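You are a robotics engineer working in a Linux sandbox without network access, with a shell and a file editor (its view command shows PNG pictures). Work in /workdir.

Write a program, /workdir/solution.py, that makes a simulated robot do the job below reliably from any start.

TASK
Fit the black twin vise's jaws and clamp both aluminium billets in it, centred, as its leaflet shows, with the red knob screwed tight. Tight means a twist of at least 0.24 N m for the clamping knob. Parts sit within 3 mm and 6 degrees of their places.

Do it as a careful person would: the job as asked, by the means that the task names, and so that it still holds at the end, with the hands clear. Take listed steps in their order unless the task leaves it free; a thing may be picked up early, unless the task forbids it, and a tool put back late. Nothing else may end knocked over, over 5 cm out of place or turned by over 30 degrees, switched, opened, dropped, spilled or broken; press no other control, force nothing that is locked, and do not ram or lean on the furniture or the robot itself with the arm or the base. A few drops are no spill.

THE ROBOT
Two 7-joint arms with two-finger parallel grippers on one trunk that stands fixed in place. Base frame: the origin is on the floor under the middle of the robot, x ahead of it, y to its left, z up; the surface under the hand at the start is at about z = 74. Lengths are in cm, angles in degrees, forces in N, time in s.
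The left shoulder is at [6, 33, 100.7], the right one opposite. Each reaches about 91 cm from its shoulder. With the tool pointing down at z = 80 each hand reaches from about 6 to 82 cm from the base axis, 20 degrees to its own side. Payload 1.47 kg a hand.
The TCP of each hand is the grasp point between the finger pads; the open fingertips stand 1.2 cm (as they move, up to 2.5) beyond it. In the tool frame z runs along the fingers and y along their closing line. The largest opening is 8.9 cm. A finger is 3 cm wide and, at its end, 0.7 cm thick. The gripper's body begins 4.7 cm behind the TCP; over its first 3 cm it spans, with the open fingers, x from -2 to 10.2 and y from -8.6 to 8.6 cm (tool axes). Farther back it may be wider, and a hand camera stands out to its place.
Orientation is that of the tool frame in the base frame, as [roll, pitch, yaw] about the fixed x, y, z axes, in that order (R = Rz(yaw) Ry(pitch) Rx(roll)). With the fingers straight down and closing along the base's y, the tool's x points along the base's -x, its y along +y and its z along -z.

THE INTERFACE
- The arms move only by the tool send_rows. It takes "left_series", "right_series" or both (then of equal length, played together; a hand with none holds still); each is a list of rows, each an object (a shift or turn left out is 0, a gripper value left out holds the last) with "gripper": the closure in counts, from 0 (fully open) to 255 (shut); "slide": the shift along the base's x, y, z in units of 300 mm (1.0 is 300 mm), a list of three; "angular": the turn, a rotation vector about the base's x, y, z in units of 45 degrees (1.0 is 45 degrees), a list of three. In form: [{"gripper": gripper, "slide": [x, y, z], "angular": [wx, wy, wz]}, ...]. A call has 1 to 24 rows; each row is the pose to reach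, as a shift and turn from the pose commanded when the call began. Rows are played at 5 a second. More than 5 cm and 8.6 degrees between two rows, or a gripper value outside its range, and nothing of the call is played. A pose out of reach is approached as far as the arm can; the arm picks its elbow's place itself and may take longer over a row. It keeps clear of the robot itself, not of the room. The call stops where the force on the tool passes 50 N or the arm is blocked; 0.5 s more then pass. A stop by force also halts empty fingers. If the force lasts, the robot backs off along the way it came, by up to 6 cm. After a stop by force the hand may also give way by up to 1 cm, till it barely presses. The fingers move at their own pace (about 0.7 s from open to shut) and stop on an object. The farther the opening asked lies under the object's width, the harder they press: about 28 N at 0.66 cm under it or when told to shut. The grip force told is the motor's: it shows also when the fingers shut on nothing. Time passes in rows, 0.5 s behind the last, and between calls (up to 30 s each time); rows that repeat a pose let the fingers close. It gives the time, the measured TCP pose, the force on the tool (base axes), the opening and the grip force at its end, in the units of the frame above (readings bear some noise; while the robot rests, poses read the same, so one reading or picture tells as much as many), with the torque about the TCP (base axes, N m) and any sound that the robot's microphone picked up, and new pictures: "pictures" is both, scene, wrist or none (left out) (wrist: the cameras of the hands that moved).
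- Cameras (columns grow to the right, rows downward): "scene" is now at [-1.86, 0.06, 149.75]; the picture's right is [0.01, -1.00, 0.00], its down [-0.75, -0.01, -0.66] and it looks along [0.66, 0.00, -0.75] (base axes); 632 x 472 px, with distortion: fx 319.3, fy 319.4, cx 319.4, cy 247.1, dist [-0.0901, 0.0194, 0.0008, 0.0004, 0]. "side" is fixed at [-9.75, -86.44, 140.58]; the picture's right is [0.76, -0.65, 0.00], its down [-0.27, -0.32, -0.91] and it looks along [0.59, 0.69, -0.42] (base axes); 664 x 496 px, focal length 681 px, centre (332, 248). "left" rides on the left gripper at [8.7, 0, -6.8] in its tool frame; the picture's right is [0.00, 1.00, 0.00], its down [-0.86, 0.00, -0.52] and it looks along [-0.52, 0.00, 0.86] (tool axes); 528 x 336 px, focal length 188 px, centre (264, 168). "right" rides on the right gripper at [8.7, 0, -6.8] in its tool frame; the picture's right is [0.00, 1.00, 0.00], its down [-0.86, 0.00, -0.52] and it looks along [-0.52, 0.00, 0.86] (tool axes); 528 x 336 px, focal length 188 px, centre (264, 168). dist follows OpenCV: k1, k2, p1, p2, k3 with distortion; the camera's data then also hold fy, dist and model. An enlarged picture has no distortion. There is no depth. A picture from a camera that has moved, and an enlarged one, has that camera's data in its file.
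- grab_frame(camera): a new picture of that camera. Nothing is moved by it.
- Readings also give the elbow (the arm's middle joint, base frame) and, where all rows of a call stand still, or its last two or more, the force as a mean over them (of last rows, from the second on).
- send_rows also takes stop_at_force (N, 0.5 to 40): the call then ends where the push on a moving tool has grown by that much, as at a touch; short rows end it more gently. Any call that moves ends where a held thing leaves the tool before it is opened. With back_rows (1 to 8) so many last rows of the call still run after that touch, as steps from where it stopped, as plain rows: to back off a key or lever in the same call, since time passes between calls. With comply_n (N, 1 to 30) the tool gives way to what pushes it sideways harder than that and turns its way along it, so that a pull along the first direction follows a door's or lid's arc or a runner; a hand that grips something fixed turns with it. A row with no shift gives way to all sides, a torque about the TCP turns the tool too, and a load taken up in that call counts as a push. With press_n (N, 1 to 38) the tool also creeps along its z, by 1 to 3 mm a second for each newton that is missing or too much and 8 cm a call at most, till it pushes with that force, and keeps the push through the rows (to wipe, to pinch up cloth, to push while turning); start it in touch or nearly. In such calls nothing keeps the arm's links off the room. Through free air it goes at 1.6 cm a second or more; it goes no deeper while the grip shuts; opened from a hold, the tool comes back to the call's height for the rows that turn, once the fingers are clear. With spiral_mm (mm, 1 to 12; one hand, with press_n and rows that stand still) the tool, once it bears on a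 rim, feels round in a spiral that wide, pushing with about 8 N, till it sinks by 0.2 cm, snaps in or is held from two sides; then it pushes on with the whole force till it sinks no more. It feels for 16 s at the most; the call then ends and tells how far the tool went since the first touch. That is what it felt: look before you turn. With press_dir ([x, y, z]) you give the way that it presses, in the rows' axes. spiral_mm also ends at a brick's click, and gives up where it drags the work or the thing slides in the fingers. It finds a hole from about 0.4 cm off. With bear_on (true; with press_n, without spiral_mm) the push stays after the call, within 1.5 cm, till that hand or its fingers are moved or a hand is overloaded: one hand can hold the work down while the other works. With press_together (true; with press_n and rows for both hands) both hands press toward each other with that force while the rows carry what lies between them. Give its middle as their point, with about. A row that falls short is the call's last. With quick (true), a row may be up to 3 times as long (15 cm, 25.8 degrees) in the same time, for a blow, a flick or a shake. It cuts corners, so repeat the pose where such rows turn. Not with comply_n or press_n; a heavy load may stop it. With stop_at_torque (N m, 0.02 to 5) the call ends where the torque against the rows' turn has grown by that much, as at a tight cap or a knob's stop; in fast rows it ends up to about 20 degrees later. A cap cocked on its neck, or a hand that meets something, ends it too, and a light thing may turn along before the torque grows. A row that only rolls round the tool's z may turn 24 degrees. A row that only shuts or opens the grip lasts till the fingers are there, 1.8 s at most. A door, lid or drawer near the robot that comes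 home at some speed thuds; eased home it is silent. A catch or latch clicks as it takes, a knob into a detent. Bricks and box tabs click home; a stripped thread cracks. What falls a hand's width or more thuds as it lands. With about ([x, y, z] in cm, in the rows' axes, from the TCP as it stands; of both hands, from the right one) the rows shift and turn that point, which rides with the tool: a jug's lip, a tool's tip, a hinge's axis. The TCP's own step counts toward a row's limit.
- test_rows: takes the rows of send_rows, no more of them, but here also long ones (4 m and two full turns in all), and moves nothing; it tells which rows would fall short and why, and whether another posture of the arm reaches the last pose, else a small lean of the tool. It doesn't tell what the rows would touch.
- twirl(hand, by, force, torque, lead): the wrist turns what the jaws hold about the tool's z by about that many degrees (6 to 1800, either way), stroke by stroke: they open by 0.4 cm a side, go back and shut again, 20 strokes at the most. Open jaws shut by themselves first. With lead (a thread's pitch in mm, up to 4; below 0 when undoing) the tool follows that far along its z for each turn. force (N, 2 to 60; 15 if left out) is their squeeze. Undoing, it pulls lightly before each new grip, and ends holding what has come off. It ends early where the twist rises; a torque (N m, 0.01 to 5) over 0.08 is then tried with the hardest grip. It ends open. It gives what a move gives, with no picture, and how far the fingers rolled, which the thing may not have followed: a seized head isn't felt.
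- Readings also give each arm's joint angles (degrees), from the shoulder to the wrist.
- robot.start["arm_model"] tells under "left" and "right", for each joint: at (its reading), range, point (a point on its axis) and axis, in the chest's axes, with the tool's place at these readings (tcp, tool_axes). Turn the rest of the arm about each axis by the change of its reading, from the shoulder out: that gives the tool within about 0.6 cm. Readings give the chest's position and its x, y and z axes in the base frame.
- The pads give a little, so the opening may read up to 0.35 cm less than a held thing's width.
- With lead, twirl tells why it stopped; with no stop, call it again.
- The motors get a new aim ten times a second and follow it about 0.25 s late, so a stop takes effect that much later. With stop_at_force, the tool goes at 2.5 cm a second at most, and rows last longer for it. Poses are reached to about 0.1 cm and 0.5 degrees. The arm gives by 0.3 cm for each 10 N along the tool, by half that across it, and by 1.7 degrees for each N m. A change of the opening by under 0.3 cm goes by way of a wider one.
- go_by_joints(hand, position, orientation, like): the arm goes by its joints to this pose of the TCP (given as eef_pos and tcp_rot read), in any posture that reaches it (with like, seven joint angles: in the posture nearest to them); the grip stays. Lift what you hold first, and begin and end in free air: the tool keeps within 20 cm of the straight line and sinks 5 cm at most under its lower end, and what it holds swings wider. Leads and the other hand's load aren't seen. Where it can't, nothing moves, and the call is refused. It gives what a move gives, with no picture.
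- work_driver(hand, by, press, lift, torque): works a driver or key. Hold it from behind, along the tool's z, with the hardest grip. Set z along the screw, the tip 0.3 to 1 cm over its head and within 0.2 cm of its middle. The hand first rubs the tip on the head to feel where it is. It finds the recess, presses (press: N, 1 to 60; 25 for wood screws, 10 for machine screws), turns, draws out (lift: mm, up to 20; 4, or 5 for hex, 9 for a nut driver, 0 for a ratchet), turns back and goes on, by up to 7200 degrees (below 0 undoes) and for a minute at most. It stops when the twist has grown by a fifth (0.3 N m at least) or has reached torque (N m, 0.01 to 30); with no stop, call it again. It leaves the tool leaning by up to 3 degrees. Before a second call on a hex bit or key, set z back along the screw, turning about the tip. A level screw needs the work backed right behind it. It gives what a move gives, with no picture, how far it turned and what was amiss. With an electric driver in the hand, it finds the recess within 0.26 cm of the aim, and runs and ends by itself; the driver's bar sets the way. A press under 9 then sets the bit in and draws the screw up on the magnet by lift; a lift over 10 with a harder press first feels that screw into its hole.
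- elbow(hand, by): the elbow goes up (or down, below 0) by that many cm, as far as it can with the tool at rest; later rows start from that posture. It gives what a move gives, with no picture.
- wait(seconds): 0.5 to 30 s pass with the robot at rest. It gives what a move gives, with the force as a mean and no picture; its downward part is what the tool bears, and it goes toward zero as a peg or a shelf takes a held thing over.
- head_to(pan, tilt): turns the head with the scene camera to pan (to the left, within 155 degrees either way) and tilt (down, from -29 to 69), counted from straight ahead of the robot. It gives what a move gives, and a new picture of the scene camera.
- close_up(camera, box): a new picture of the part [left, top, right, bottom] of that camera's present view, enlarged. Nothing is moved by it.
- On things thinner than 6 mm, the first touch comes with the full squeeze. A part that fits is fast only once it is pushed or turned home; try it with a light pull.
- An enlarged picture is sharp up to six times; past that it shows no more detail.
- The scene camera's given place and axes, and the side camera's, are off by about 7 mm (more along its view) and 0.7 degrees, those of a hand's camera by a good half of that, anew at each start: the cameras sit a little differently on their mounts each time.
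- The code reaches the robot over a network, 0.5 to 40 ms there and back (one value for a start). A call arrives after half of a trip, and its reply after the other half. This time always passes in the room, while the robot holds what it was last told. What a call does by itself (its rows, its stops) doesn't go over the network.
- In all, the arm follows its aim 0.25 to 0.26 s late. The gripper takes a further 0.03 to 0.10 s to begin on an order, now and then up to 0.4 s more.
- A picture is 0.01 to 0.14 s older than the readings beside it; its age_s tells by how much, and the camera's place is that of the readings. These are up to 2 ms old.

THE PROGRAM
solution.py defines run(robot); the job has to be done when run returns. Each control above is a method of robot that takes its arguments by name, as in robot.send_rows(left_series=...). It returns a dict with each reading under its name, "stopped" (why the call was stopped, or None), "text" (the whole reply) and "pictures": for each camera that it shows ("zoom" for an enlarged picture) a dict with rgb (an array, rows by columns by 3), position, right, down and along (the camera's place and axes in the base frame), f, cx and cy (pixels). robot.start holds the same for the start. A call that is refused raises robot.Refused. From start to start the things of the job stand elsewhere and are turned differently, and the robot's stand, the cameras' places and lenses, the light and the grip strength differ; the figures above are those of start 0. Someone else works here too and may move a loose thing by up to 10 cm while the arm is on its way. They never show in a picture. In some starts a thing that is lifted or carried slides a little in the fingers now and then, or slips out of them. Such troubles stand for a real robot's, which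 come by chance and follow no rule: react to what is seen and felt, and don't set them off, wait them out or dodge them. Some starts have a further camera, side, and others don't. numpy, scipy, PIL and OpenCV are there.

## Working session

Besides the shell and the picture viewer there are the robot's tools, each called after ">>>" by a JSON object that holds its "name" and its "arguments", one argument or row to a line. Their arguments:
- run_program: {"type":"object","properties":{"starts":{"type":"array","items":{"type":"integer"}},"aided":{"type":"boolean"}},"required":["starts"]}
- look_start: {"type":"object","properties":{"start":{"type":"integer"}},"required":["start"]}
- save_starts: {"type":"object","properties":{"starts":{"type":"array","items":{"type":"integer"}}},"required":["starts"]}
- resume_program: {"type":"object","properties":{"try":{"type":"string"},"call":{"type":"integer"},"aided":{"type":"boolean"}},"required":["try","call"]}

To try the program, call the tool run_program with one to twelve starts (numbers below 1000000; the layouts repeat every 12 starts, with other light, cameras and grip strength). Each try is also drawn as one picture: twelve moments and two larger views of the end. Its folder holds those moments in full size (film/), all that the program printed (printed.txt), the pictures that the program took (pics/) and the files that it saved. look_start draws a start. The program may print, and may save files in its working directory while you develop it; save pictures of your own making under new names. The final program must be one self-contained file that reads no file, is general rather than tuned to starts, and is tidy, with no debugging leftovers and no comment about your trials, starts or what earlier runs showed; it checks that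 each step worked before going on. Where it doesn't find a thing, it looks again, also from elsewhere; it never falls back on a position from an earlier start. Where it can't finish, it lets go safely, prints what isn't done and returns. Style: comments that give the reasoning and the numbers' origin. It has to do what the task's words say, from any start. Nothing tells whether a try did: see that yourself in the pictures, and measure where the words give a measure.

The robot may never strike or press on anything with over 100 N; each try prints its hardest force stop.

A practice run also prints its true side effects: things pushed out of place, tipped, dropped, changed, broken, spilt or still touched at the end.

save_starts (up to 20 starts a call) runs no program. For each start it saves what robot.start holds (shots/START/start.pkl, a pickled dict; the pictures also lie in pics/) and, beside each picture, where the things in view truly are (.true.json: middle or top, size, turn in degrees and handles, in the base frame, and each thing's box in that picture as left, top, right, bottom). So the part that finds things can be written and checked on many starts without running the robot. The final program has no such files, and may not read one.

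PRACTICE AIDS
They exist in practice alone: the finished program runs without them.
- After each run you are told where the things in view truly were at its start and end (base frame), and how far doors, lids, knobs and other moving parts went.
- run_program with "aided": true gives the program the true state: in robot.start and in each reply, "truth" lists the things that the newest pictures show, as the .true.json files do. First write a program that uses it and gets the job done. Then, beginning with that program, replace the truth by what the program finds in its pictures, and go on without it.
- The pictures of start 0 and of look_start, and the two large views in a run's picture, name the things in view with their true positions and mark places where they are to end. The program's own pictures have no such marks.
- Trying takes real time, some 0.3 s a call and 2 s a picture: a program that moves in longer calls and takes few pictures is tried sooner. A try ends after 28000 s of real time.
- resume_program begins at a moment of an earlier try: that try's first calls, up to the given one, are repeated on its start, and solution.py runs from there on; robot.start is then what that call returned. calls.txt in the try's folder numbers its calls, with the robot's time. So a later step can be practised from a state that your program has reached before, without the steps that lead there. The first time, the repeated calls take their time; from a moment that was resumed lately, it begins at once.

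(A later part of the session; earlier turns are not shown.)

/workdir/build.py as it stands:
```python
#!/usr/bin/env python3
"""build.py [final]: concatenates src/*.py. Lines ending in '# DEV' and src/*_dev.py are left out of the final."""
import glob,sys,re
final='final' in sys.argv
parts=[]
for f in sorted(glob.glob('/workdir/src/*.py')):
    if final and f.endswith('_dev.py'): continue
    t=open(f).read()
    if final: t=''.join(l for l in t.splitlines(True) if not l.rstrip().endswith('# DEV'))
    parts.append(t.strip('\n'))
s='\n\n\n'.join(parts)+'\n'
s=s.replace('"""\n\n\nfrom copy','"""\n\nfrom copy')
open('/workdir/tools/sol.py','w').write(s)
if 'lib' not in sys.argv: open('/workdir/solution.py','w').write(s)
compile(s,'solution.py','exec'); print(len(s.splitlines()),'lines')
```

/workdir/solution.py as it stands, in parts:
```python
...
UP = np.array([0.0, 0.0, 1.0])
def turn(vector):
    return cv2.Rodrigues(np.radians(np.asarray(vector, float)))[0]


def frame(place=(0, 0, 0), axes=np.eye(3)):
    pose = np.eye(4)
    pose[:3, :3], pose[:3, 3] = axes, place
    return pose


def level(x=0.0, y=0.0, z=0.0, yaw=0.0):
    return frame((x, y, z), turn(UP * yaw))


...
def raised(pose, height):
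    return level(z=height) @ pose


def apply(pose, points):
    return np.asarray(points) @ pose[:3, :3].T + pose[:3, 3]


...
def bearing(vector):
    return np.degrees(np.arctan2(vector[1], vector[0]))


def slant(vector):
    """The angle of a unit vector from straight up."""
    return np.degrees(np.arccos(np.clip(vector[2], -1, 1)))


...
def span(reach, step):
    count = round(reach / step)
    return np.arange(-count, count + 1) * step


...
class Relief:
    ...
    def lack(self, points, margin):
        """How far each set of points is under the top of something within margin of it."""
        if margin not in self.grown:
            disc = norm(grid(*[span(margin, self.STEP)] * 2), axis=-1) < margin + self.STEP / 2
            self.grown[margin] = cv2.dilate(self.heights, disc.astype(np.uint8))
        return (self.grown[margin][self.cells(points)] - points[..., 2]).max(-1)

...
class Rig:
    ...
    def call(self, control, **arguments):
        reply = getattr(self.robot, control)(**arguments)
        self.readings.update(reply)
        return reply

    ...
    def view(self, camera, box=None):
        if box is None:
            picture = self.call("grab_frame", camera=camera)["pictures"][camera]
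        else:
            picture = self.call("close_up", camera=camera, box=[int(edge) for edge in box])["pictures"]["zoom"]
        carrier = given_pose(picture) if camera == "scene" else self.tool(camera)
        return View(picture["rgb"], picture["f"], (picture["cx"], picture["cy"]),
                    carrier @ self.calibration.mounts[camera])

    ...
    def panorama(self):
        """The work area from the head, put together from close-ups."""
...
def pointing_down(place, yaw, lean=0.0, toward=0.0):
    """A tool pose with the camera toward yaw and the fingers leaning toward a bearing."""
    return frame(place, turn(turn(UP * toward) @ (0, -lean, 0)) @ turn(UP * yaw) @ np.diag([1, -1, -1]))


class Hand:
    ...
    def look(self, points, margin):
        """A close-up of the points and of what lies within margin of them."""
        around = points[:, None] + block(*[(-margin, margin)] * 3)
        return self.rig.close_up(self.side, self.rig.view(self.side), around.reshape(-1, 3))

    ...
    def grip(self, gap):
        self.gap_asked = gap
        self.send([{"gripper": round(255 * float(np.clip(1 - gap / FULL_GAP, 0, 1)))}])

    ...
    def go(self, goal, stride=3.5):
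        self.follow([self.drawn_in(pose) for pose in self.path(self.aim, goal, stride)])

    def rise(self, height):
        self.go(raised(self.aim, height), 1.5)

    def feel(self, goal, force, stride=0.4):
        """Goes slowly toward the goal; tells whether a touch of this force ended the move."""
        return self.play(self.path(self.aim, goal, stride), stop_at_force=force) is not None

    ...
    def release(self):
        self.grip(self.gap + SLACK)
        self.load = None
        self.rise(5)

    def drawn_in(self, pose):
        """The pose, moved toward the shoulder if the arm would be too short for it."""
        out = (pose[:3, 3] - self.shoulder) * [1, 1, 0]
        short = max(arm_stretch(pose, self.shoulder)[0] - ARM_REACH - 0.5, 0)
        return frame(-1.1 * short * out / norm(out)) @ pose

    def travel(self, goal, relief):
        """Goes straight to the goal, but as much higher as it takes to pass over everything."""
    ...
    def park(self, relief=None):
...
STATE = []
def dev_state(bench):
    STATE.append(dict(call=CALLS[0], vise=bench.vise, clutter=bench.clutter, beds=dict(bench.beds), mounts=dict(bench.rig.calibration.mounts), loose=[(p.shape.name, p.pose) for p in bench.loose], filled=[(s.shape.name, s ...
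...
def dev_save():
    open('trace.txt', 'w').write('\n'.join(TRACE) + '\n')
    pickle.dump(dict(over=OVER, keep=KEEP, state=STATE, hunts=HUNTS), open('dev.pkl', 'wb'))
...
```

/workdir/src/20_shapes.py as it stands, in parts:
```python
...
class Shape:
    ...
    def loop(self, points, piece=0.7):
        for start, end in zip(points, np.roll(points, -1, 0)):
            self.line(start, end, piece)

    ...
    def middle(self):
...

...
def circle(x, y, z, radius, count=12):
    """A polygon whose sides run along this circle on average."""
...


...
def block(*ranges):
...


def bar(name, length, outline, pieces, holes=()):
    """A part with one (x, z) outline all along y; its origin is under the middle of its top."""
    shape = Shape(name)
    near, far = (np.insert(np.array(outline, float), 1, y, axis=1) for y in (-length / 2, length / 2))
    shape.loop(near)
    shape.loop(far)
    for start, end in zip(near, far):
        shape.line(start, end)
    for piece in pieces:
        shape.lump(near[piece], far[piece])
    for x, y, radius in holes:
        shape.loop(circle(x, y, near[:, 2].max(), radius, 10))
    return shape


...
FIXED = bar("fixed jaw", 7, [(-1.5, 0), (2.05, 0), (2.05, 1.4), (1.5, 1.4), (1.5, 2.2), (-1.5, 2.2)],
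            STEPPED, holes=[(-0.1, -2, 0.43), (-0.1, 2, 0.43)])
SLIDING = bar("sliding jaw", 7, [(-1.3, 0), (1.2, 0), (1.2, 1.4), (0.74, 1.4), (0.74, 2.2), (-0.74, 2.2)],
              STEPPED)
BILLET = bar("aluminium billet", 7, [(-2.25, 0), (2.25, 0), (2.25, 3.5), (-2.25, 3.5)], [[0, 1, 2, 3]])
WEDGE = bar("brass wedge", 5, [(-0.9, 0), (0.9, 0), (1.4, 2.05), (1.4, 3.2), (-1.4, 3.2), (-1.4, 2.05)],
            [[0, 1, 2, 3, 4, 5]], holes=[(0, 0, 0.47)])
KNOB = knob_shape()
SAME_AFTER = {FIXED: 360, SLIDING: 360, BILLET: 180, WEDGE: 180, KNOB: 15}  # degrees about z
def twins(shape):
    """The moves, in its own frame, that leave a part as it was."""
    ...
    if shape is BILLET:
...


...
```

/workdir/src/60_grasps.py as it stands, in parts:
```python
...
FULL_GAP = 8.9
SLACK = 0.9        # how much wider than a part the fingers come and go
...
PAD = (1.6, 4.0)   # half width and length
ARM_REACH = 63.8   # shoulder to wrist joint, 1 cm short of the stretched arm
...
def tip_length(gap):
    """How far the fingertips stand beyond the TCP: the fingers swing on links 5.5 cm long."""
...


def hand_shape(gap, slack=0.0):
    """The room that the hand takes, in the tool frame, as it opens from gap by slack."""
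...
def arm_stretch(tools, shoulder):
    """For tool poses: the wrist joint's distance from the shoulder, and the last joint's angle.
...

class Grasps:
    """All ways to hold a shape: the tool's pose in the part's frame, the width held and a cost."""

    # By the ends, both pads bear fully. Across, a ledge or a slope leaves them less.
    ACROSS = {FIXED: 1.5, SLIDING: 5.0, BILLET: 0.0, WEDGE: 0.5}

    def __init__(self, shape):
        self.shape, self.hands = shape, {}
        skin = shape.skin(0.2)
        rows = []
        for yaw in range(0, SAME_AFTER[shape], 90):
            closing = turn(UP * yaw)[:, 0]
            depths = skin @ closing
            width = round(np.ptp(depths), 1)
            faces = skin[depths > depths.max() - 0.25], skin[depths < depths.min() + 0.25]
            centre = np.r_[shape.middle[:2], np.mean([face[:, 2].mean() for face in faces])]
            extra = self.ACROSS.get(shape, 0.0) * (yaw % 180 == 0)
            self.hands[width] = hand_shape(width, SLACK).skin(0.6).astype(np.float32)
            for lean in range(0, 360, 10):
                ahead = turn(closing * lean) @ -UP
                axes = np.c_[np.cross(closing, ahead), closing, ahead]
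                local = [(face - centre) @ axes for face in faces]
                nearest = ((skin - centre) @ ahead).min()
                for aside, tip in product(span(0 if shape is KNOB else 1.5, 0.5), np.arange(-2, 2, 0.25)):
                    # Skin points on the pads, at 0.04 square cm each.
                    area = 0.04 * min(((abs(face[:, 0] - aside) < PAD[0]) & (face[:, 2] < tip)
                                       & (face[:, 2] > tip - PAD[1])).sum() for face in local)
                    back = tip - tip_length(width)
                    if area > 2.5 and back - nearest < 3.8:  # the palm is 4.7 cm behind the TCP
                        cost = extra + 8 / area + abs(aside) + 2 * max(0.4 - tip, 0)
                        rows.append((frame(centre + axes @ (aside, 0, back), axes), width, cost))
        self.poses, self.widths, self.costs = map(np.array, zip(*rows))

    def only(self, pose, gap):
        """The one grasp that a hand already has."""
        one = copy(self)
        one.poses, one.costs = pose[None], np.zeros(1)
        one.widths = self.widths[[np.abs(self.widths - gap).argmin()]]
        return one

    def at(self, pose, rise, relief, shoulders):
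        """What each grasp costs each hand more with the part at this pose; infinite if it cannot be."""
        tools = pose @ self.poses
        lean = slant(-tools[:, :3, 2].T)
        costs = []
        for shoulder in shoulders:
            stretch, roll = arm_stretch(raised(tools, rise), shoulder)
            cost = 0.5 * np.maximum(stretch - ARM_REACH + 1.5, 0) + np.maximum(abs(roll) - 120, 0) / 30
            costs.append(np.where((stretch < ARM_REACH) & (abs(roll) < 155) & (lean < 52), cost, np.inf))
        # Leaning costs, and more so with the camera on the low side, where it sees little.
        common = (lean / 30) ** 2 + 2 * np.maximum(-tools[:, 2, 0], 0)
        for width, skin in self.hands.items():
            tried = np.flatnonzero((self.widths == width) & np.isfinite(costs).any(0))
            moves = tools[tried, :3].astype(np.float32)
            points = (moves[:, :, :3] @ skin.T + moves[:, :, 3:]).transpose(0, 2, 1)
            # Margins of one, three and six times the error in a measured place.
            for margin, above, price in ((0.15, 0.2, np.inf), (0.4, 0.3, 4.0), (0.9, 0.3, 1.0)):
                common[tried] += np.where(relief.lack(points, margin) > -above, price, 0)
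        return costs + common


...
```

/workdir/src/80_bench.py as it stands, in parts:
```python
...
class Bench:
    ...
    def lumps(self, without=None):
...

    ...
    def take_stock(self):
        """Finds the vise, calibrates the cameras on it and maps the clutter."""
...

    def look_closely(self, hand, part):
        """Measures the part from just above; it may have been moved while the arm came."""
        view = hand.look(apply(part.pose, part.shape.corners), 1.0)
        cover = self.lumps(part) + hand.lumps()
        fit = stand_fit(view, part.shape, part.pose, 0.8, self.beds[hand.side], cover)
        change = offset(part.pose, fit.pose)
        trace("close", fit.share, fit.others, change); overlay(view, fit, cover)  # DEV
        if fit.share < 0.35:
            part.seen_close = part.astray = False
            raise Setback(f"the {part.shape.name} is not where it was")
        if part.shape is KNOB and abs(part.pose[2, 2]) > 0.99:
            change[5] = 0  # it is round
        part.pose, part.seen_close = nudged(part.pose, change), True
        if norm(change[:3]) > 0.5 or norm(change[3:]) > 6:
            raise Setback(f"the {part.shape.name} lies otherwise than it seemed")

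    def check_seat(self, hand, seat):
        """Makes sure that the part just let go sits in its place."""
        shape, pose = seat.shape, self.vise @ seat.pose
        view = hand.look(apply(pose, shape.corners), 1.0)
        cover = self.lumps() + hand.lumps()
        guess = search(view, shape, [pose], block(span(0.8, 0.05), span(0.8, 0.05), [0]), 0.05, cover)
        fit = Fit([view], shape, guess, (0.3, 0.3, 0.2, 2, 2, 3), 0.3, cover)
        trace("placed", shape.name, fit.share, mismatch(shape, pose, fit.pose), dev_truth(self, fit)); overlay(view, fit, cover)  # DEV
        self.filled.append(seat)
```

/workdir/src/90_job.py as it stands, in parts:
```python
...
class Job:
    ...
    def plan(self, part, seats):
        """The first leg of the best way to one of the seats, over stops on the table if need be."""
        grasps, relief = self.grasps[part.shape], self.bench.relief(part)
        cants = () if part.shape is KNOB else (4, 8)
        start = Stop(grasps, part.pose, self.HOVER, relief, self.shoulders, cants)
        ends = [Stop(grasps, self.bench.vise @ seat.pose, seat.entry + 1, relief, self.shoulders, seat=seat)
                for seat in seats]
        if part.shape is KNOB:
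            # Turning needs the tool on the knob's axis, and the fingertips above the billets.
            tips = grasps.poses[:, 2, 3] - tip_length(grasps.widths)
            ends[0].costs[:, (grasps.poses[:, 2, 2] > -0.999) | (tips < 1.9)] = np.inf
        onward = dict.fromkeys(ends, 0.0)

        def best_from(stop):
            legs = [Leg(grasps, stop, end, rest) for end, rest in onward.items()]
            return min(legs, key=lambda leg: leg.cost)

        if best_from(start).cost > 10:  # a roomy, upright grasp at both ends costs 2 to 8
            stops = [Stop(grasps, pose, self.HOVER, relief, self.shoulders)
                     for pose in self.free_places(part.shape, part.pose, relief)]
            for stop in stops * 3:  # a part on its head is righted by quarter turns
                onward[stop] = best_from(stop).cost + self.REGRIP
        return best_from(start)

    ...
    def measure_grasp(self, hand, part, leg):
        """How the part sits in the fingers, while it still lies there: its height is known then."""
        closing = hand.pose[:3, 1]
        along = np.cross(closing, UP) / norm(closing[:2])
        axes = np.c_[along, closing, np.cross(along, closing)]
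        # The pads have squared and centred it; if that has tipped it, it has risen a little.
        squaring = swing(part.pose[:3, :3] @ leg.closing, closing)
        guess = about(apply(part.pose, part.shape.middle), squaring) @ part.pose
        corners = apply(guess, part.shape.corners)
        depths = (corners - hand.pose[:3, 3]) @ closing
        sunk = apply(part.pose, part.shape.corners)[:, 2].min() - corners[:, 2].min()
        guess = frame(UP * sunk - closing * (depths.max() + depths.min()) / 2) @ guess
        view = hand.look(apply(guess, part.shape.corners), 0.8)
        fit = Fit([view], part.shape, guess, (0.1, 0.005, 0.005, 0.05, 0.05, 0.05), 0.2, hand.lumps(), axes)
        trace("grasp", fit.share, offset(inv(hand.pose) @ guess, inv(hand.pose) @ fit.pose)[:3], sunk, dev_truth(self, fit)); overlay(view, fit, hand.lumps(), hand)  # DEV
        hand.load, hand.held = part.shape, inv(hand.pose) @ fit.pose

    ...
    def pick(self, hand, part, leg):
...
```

View /workdir/v/a.png

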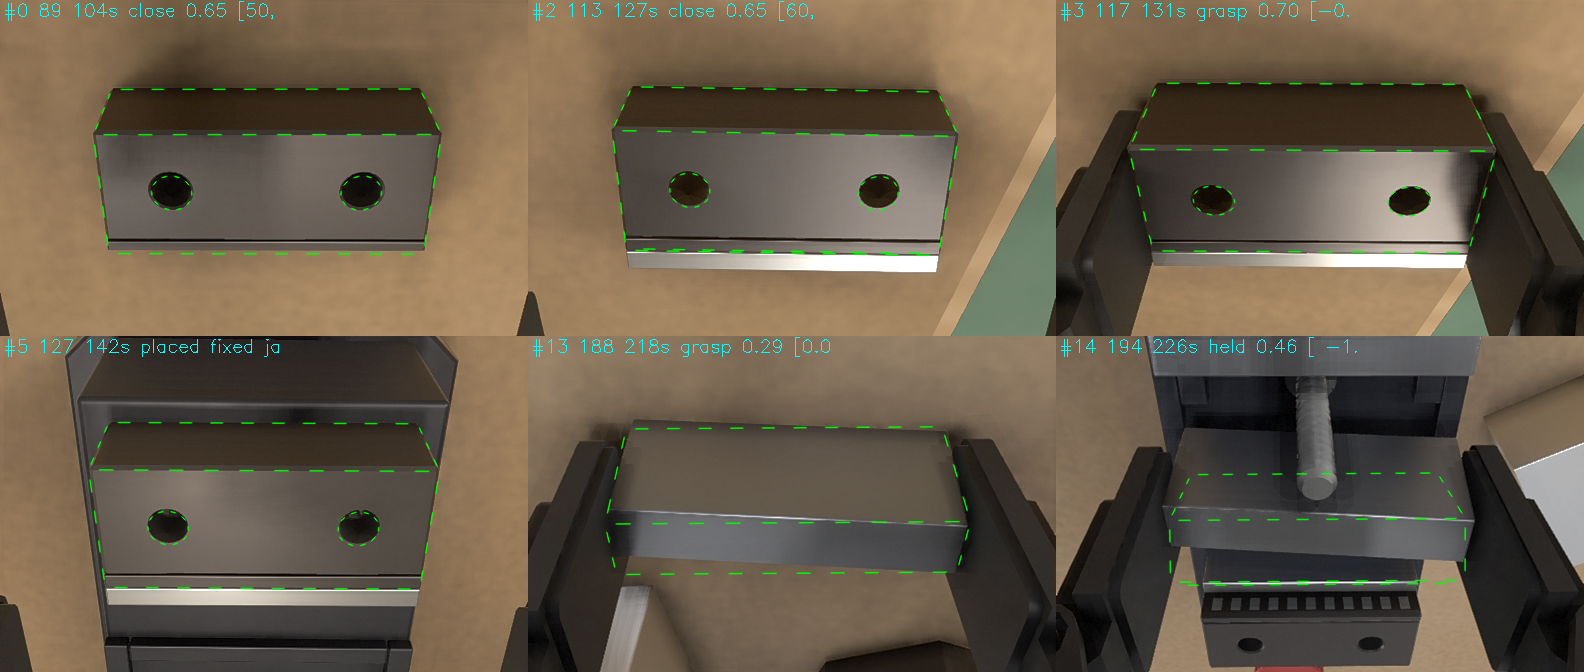

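```bash
cd /workdir && python3 - <<'E'
def sub(f,a,b,n=1):
    t=open(f).read(); assert t.count(a)>=1,(f,a); open(f,'w').write(t.replace(a,b,n))
f='src/60_grasps.py'
t=open(f).read(); t=t[:t.index('class Grasps:')]+'''class Grasps:
    """Ways to hold a shape: the tool's poses in the part's frame, the widths held and their costs."""

    # By the ends, both pads bear fully. Across, a ledge or a slope leaves them less.
    ACROSS = {FIXED: 1.5, SLIDING: 5.0, BILLET: 0.0, WEDGE: 0.5, KNOB: 0.0}
    # The soft pads also hold a part that is a little askew, and each 5 degrees reach 2 cm farther.
    CANTS = (0, -4, 4, -8, 8)

    def __init__(self, shape):
        self.shape, self.hands = shape, {}
        skin = shape.skin(0.2)
        cants = [(frame(axes=turn((cant, 0, 0))), 0.08 * cant ** 2) for cant in self.CANTS]
        rows = []
        for yaw in range(0, SAME_AFTER[shape], 90):
            closing = turn(UP * yaw)[:, 0]
            depths = skin @ closing
            width = round(np.ptp(depths), 1)
            faces = skin[depths > depths.max() - 0.25], skin[depths < depths.min() + 0.25]
            centre = np.r_[shape.middle[:2], np.mean([face[:, 2].mean() for face in faces])]
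            extra = self.ACROSS[shape] * (yaw % 180 == 0)
            self.hands[width] = hand_shape(width, SLACK).skin(0.6).astype(np.float32)
            for lean in range(0, 180 if shape is BILLET else 360, 10):  # the billet's twins give the rest
                ahead = turn(closing * lean) @ -UP
                axes = np.c_[np.cross(closing, ahead), closing, ahead]
                local = [(face - centre) @ axes for face in faces]
                nearest = ((skin - centre) @ ahead).min()
                for aside, tip in product(span(0 if shape is KNOB else 1.5, 0.5), np.arange(-2, 2, 0.25)):
                    # Skin points on the pads, at 0.04 square cm each.
                    area = 0.04 * min(((abs(face[:, 0] - aside) < PAD[0]) & (face[:, 2] < tip)
                                       & (face[:, 2] > tip - PAD[1])).sum() for face in local)
                    back = tip - tip_length(width)
                    if area > 2.5 and back - nearest < 3.8:  # the palm is 4.7 cm behind the TCP
                        pose = frame(centre + axes @ (aside, 0, back), axes)
                        cost = extra + 8 / area + abs(aside) + 2 * max(0.4 - tip, 0)
                        rows += [(pose @ cant, width, cost + price) for cant, price in cants]
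        self.poses, self.widths, self.costs = map(np.array, zip(*rows))

    def pruned(self, possible):
        """The square grasps, and those canted ones that are possible where the square one is not."""
        possible = possible.reshape(-1, len(self.CANTS))
        kept = ((possible & ~possible[:, :1]) | (np.array(self.CANTS) == 0)).ravel()
        few = copy(self)
        few.poses, few.widths, few.costs = self.poses[kept], self.widths[kept], self.costs[kept]
        return few

    def only(self, pose, gap):
        """The one grasp that a hand already has."""
        one = copy(self)
        one.poses, one.costs = pose[None], np.zeros(1)
        one.widths = self.widths[[np.abs(self.widths - gap).argmin()]]
        return one

    def at(self, pose, rise, relief, shoulders):
        """What each grasp costs each hand more with the part at this pose; infinite if it cannot be."""
        tools = pose @ self.poses
        lean = slant(-tools[:, :3, 2].T)
        costs = []
        for shoulder in shoulders:
            stretch, roll = arm_stretch(raised(tools, rise), shoulder)
            cost = 0.5 * np.maximum(stretch - ARM_REACH + 1.5, 0) + np.maximum(abs(roll) - 120, 0) / 30
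            costs.append(np.where((stretch < ARM_REACH) & (abs(roll) < 155) & (lean < 56), cost, np.inf))
        # Leaning costs, and more so with the camera on the low side, where it sees little.
        common = (lean / 30) ** 2 + 2 * np.maximum(-tools[:, 2, 0], 0)
        for width, skin in self.hands.items():
            reached = np.flatnonzero((self.widths == width) & np.isfinite(costs).any(0))
            for first in range(0, len(reached), 200):
                tried = reached[first:first + 200]
                moves = tools[tried, :3].astype(np.float32)
                points = (moves[:, :, :3] @ skin.T + moves[:, :, 3:]).transpose(0, 2, 1)
                # Margins of one, three and six times the error in a measured place.
                for margin, above, price in ((0.15, 0.2, np.inf), (0.4, 0.3, 4.0), (0.9, 0.3, 1.0)):
                    common[tried] += np.where(relief.lack(points, margin) > -above, price, 0)
        return costs + common


class Stop:
    """A place for a part, which the hand reaches from rise above, and what each grasp costs there."""

    def __init__(self, grasps, pose, rise, relief, shoulders, seat=None):
        self.seat, self.poses = seat, [pose @ twin for twin in twins(grasps.shape)]
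        costs = [grasps.at(like, rise, relief, shoulders) for like in self.poses]
        self.costs, self.choice = np.min(costs, 0), np.argmin(costs, 0)


class Leg:
    """The best way for one hand to bring a part from one stop to another, from which the rest costs onward."""

    def __init__(self, grasps, start, end, onward):
        costs = grasps.costs + start.costs + end.costs
        best = self.hand, index = np.unravel_index(costs.argmin(), costs.shape)
        self.start, self.end = start.poses[start.choice[best]], end.poses[end.choice[best]]
        self.grasp, self.width, self.seat = grasps.poses[index], grasps.widths[index], end.seat
        self.cost = costs[best] + 0.08 * norm((self.end - self.start)[:2, 3]) + onward
'''
open(f,'w').write(t)
f='src/90_job.py'
sub(f,'''        cants = () if part.shape is KNOB else (4, 8)
        start = Stop(grasps, part.pose, self.HOVER, relief, self.shoulders, cants)
''','''        start = Stop(grasps, part.pose, self.HOVER, relief, self.shoulders)
        grasps = grasps.pruned(np.isfinite(start.costs).any(0))
        start = Stop(grasps, part.pose, self.HOVER, relief, self.shoulders)
''')
t=open(f).read(); a=t.index('        # The pads have squared and'); b=t.index('        view = hand.look(apply(guess, part.shape.corners), 0.8)')
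t=t[:a]+'''        # The pads have centred it.
        depths = (apply(part.pose, part.shape.corners) - hand.pose[:3, 3]) @ closing
        planned = (apply(inv(leg.grasp), part.shape.corners))[:, 1]
        guess = frame(closing * (planned - depths).mean()) @ part.pose
'''+t[b:]
t=t.replace(', sunk, dev_truth',', dev_truth')
open(f,'w').write(t)
f='src/20_shapes.py'
sub(f,'''    for x, y, radius in holes:
        shape.loop(circle(x, y, near[:, 2].max(), radius, 10))''','''    for (x, y, radius), z in product(holes, (0, near[:, 2].max())):
        shape.loop(circle(x, y, z, radius, 10))''')
f='src/80_bench.py'
sub(f,'''    def look_closely(self''','''    def look_round(self, place):
        """Close-ups of a place from three sides, and what hides it in each."""
        hand, relief = min(self.hands, key=lambda hand: norm(hand.shoulder - place)), self.relief()
        for other in self.hands:
            if other is not hand:
                other.park(relief)
        hand.grip(FULL_GAP)
        out, skin = bearing(place - hand.shoulder), hand_shape(FULL_GAP).skin(1.2)
        views = []
        for roll in (100, 0, -100):
            pose = hand.drawn_in(pointing_down(place, out + roll, 10, out) @ level(z=-11))
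            hand.travel(raised(pose, max(relief.lack(apply(pose, skin), 1.5) + 5, 0)), relief)
            views.append(hand.look(place + block((-5, 5), (-5, 5), [0]), 2))
            views[-1].fingers = hand.lumps()
        return hand, views

    def look_closely(self''')
E
python3 build.py && cat >> solution.py <<'E'


def run(robot):
    job = Job(robot); b = job.bench; out = []
    def pack(v): return dict(rgb=v.rgb, f=v.focal, c=v.centre + .5, cam=v.pose, fingers=getattr(v, 'fingers', None))
    try:
        b.take_stock()
        rng = np.random.default_rng(int(abs(robot.start['left_eef_pos'][0]) * 100))
        before = job.rig.panorama(); T0 = job.rig.call('grab_frame', camera='scene')['truth']
        for k in rng.permutation(8):
          part = (parts := globals().setdefault('PARTS', list(b.loose)))[k]
          try:
            g = job.grasps[part.shape]; R = b.relief(part)
            a = Stop(g, part.pose, 6, R, job.shoulders); leg = Leg(g, a, a, 0); hand = job.hands[leg.hand]
            job.pick(hand, part, leg)
            mode = rng.integers(3)
            xy = [(rng.uniform(-9, 9), rng.uniform(-2, 2)), (rng.uniform(-11, 11), rng.choice([-1, 1]) * rng.uniform(4.3, 5.5)), (hand.outward * rng.uniform(11, 12.5), rng.uniform(-3, 3))][mode]
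            place = np.array([68 + xy[1], -3 + xy[0], 90.5 if mode == 0 else 88])
            tool = pointing_down(place, bearing(place - hand.shoulder) + rng.uniform(-90, 90), rng.uniform(10, 30), bearing(place - hand.shoulder) + rng.uniform(-50, 50))
            hand.rise(92 - hand.aim[2, 3]); hand.go(raised(tool, 4)); hand.feel(hand.drawn_in(tool), 4)
            drop = hand.pose @ hand.held
            hand.release(); hand.park()
            after = job.rig.panorama(); T1 = job.rig.call('grab_frame', camera='scene')['truth']
            new = [t for t in T1 if t['name'] == part.shape.name and all(norm(np.subtract(t['centre'], u['centre'])) > 1.5 for u in T0 if u['name'] == t['name'])]
            spot = np.array(new[0]['centre']) if new else np.array([77, drop[1, 3], 75.5])
            spot = spot + np.r_[rng.uniform(-1.5, 1.5, 2), 0]
            keep = b.clutter; b.clutter = np.maximum(keep, 6)
            h, views = b.look_round(spot); b.clutter = keep
            dev_state(b)
            out.append(dict(shape=part.shape.name, state=STATE[-1], drop=drop, spot=spot, side=h.side, views=[pack(v) for v in views], before=pack(before), after=pack(after), truth=job.rig.readings['truth'], T1=T1))
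            h.rise(4); h.park(); before, T0 = after, T1
          except Setback as s:
            print(str(s)[:60])
            for h in job.hands:
                if not h.parked: h.release(); h.rise(6); h.park()
    finally:
        pickle.dump(out, open('drops.pkl', 'wb')); dev_save()
E
```

```text
1424 lines
```

>>> {"name": "run_program", "arguments": {
  "starts": [120,122,123,125,127,129],
  "aided": true
}}

```text
start 120: the program ran to its end; ended at 459 s after 445 calls; force stops 0; side effects: none; picture: runs/014_start120/film.png
truly, at the start (base frame, cm): fixed jaw middle [57.7, 11.4, 75.1], turned -85.0 degrees; sliding jaw middle [67.8, 24.0, 75.1], turned -93.0 degrees; aluminium billet middle [75.0, 15.9, 75.7], turned 1.0 degrees; fixed jaw middle [56.5, -9.0, 75.1], turned 105.0 degrees; sliding jaw middle [56.0, -19.3, 75.1], turned 125.0 degrees; aluminium billet middle [67.0, -20.0, 75.7], turned -29.0 degrees; brass wedge middle [66.6, 15.8, 75.6], turned -74.0 degrees; clamping knob middle [62.7, -30.6, 75.8], turned -90.0 degrees; twist drill middle [64.9, 31.0, 79.2], turned -90.0 degrees; gold collet middle [64.9, 37.0, 76.0], turned -90.0 degrees; ruby stylus middle [71.1, 31.0, 78.6], turned -90.0 degrees
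truly, at the end (base frame, cm): fixed jaw middle [84.9, -13.2, 75.1], turned 0.0 degrees; sliding jaw middle [53.5, -1.6, 75.1], turned -27.0 degrees; aluminium billet middle [82.1, -3.6, 76.2], turned -7.0 degrees; fixed jaw middle [80.0, 23.4, 75.1], turned -123.0 degrees; sliding jaw middle [68.0, -28.4, 75.2], turned 134.0 degrees; aluminium billet middle [77.8, -23.9, 75.7], turned 155.0 degrees; brass wedge middle [80.4, 10.9, 75.3], turned 123.0 degrees; clamping knob middle [68.5, -36.2, 75.8], turned -85.0 degrees; collet chuck middle [67.5, 69.5, 80.9], turned -50.0 degrees; gold collet middle [64.9, 37.0, 76.0], turned -90.0 degrees
the fingers did not close on the clamping knob as they shoul

start 122: the program ran to its end; ended at 511 s after 420 calls; force stops 0; side effects: none; picture: runs/014_start122/film.png
truly, at the start (base frame, cm): fixed jaw middle [60.6, 11.2, 75.1], turned -68.0 degrees; sliding jaw middle [59.9, 22.2, 75.1], turned -97.0 degrees; aluminium billet middle [70.4, 13.5, 75.7], turned -9.0 degrees; fixed jaw middle [58.6, -20.7, 75.1], turned 102.0 degrees; sliding jaw middle [72.8, -21.5, 75.1], turned 90.0 degrees; aluminium billet middle [76.0, -14.9, 75.7], turned -2.0 degrees; brass wedge middle [78.9, 26.1, 75.6], turned -78.0 degrees; clamping knob middle [70.2, -30.7, 75.8], turned -122.0 degrees; twist drill middle [64.9, 31.0, 79.2], turned -90.0 degrees; gold collet middle [64.9, 37.0, 76.0], turned -90.0 degrees; ruby stylus middle [71.1, 31.0, 78.6], turned -90.0 degrees
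truly, at the end (base frame, cm): fixed jaw middle [64.7, 1.1, 83.2], turned -83.0 degrees; sliding jaw middle [69.6, -9.1, 84.8], turned -63.0 degrees; aluminium billet middle [70.0, -7.6, 82.1], turned 175.0 degrees; fixed jaw middle [52.9, -2.3, 75.1], turned 10.0 degrees; sliding jaw middle [65.4, -2.1, 81.6], turned 108.0 degrees; aluminium billet middle [77.0, 3.8, 75.7], turned 164.0 degrees; brass wedge middle [46.1, 4.6, 75.6], turned 14.0 degrees; clamping knob middle [59.8, 0.3, 75.8], turned 153.0 degrees; collet chuck middle [67.5, 69.5, 80.9], turned -50.0 degrees; gold collet middle [64.9, 37.0, 76.0], turned -90.0 degrees

start 123: the program ran to its end; ended at 499 s after 482 calls; force stops 0; side effects: none; picture: runs/014_start123/film.png
truly, at the start (base frame, cm): fixed jaw middle [57.7, 2.7, 75.1], turned -116.0 degrees; sliding jaw middle [53.1, 15.4, 75.1], turned -72.0 degrees; aluminium billet middle [78.7, 13.8, 75.7], turned -27.0 degrees; fixed jaw middle [61.9, -21.9, 75.1], turned 97.0 degrees; sliding jaw middle [57.3, -30.2, 75.1], turned 99.0 degrees; aluminium billet middle [75.5, -21.1, 75.7], turned -22.0 degrees; brass wedge middle [68.4, 12.2, 75.6], turned -99.0 degrees; clamping knob middle [76.8, -30.4, 75.8], turned -109.0 degrees; twist drill middle [64.9, 31.0, 79.2], turned -90.0 degrees; gold collet middle [64.9, 37.0, 76.0], turned -90.0 degrees; ruby stylus middle [71.1, 31.0, 78.6], turned -90.0 degrees; collet nut middle [71.1, 36.8, 77.1], turned -90.0 degrees
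truly, at the end (base frame, cm): fixed jaw middle [58.5, -5.6, 75.6], turned -49.0 degrees; sliding jaw middle [53.7, -13.2, 75.2], turned 42.0 degrees; aluminium billet middle [63.1, 19.9, 75.7], turned 117.0 degrees; fixed jaw middle [70.3, -9.5, 81.1], turned 93.0 degrees; sliding jaw middle [68.6, 2.3, 81.4], turned -38.0 degrees; aluminium billet middle [77.1, -10.6, 75.7], turned 11.0 degrees; brass wedge middle [55.8, -10.2, 75.6], turned 40.0 degrees; clamping knob middle [71.0, -17.0, 75.6], turned -107.0 degrees; collet chuck middle [67.5, 69.5, 80.9], turned -50.0 degrees; gold collet middle [64.9, 37.0, 76.0], turned -90.0 degrees

start 125: the program ran to its end; ended at 424 s after 354 calls; force stops 0; side effects: none; picture: runs/014_start125/film.png
truly, at the start (base frame, cm): fixed jaw middle [64.2, 14.6, 75.1], turned -85.0 degrees; sliding jaw middle [53.0, 9.9, 75.1], turned -80.0 degrees; aluminium billet middle [74.0, 13.6, 75.7], turned 25.0 degrees; fixed jaw middle [62.8, -16.5, 75.1], turned 54.0 degrees; sliding jaw middle [54.6, -29.0, 75.1], turned 116.0 degrees; aluminium billet middle [79.2, -17.9, 75.7], turned 4.0 degrees; brass wedge middle [74.6, 25.0, 75.6], turned -88.0 degrees; clamping knob middle [72.7, -28.5, 75.8], turned -66.0 degrees; twist drill middle [64.9, 31.0, 79.2], turned -90.0 degrees; gold collet middle [64.9, 37.0, 76.0], turned -90.0 degrees; ruby stylus middle [71.1, 31.0, 78.6], turned -90.0 degrees
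truly, at the end (base frame, cm): fixed jaw middle [63.9, 14.8, 75.1], turned -80.0 degrees; sliding jaw middle [76.5, -10.8, 75.2], turned 176.0 degrees; aluminium billet middle [75.0, 13.9, 75.7], turned 20.0 degrees; fixed jaw middle [74.5, -30.4, 75.1], turned -149.0 degrees; sliding jaw middle [83.5, -2.4, 75.2], turned -2.0 degrees; aluminium billet middle [80.9, -13.8, 75.7], turned 145.0 degrees; brass wedge middle [69.8, 11.8, 76.1], turned -55.0 degrees; clamping knob middle [71.6, -36.6, 75.8], turned 111.0 degrees; collet chuck middle [67.5, 69.5, 80.9], turned -50.0 degrees; gold collet middle [64.9, 37.0, 76.0], turned -90.0 degrees
the fixed jaw did not come along
the aluminium billet lies otherwise than it seemed

start 127: the program ran to its end; ended at 453 s after 381 calls; force stops 0; side effects: none; picture: runs/014_start127/film.png
truly, at the start (base frame, cm): fixed jaw middle [59.5, 12.1, 75.1], turned -76.0 degrees; sliding jaw middle [64.7, 20.8, 75.1], turned -73.0 degrees; aluminium billet middle [74.1, 13.2, 75.7], turned -7.0 degrees; fixed jaw middle [52.2, -16.2, 75.1], turned 76.0 degrees; sliding jaw middle [77.3, -20.4, 75.1], turned 108.0 degrees; aluminium billet middle [79.6, -10.7, 75.7], turned 29.0 degrees; brass wedge middle [75.8, 23.1, 75.6], turned -92.0 degrees; clamping knob middle [67.1, -23.5, 75.8], turned -81.0 degrees; twist drill middle [64.9, 31.0, 79.2], turned -90.0 degrees; gold collet middle [64.9, 37.0, 76.0], turned -90.0 degrees; ruby stylus middle [71.1, 31.0, 78.6], turned -90.0 degrees
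truly, at the end (base frame, cm): fixed jaw middle [67.6, 20.7, 75.1], turned 80.0 degrees; sliding jaw middle [65.9, 26.1, 75.3], turned 90.0 degrees; aluminium billet middle [65.1, 13.2, 77.3], turned -9.0 degrees; fixed jaw middle [83.0, -3.3, 75.1], turned -163.0 degrees; sliding jaw middle [68.5, -25.3, 75.1], turned 62.0 degrees; aluminium billet middle [79.2, 7.1, 75.7], turned -153.0 degrees; brass wedge middle [67.8, 17.4, 75.6], turned -101.0 degrees; clamping knob middle [62.1, -33.6, 75.8], turned -60.0 degrees; collet chuck middle [67.5, 69.5, 80.9], turned -50.0 degrees; gold collet middle [64.9, 37.0, 76.0], turned -90.0 degrees
the clamping knob is not where it was

start 129: the program ran to its end; ended at 436 s after 350 calls; force stops 0; side effects: none; picture: runs/014_start129/film.png
truly, at the start (base frame, cm): fixed jaw middle [57.9, 5.1, 75.1], turned -112.0 degrees; sliding jaw middle [60.3, 19.0, 75.1], turned -94.0 degrees; aluminium billet middle [77.5, 15.0, 75.7], turned 21.0 degrees; fixed jaw middle [58.1, -14.7, 75.1], turned 121.0 degrees; sliding jaw middle [64.7, -26.6, 75.1], turned 111.0 degrees; aluminium billet middle [77.8, -22.1, 75.7], turned -1.0 degrees; brass wedge middle [64.4, 12.2, 75.6], turned -106.0 degrees; clamping knob middle [76.3, -30.6, 75.8], turned -126.0 degrees
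truly, at the end (base frame, cm): fixed jaw middle [57.9, 5.1, 75.1], turned -112.0 degrees; sliding jaw middle [57.7, -0.7, 75.2], turned -130.0 degrees; aluminium billet middle [84.4, 6.3, 75.7], turned -132.0 degrees; fixed jaw middle [83.2, 0.2, 75.1], turned -108.0 degrees; sliding jaw middle [66.0, -30.0, 75.1], turned 2.0 degrees; aluminium billet middle [77.6, 5.2, 75.7], turned 176.0 degrees; brass wedge middle [73.1, 13.7, 76.5], turned -71.0 degrees; clamping knob middle [70.9, -32.2, 75.6], turned -125.0 degrees; collet chuck middle [67.5, 69.5, 80.9], turned -50.0 degrees; gold collet middle [64.9, 37.0, 76.0], turned -90.0 degrees
the clamping knob is not where it was
the fingers met something at the fixed jaw
```

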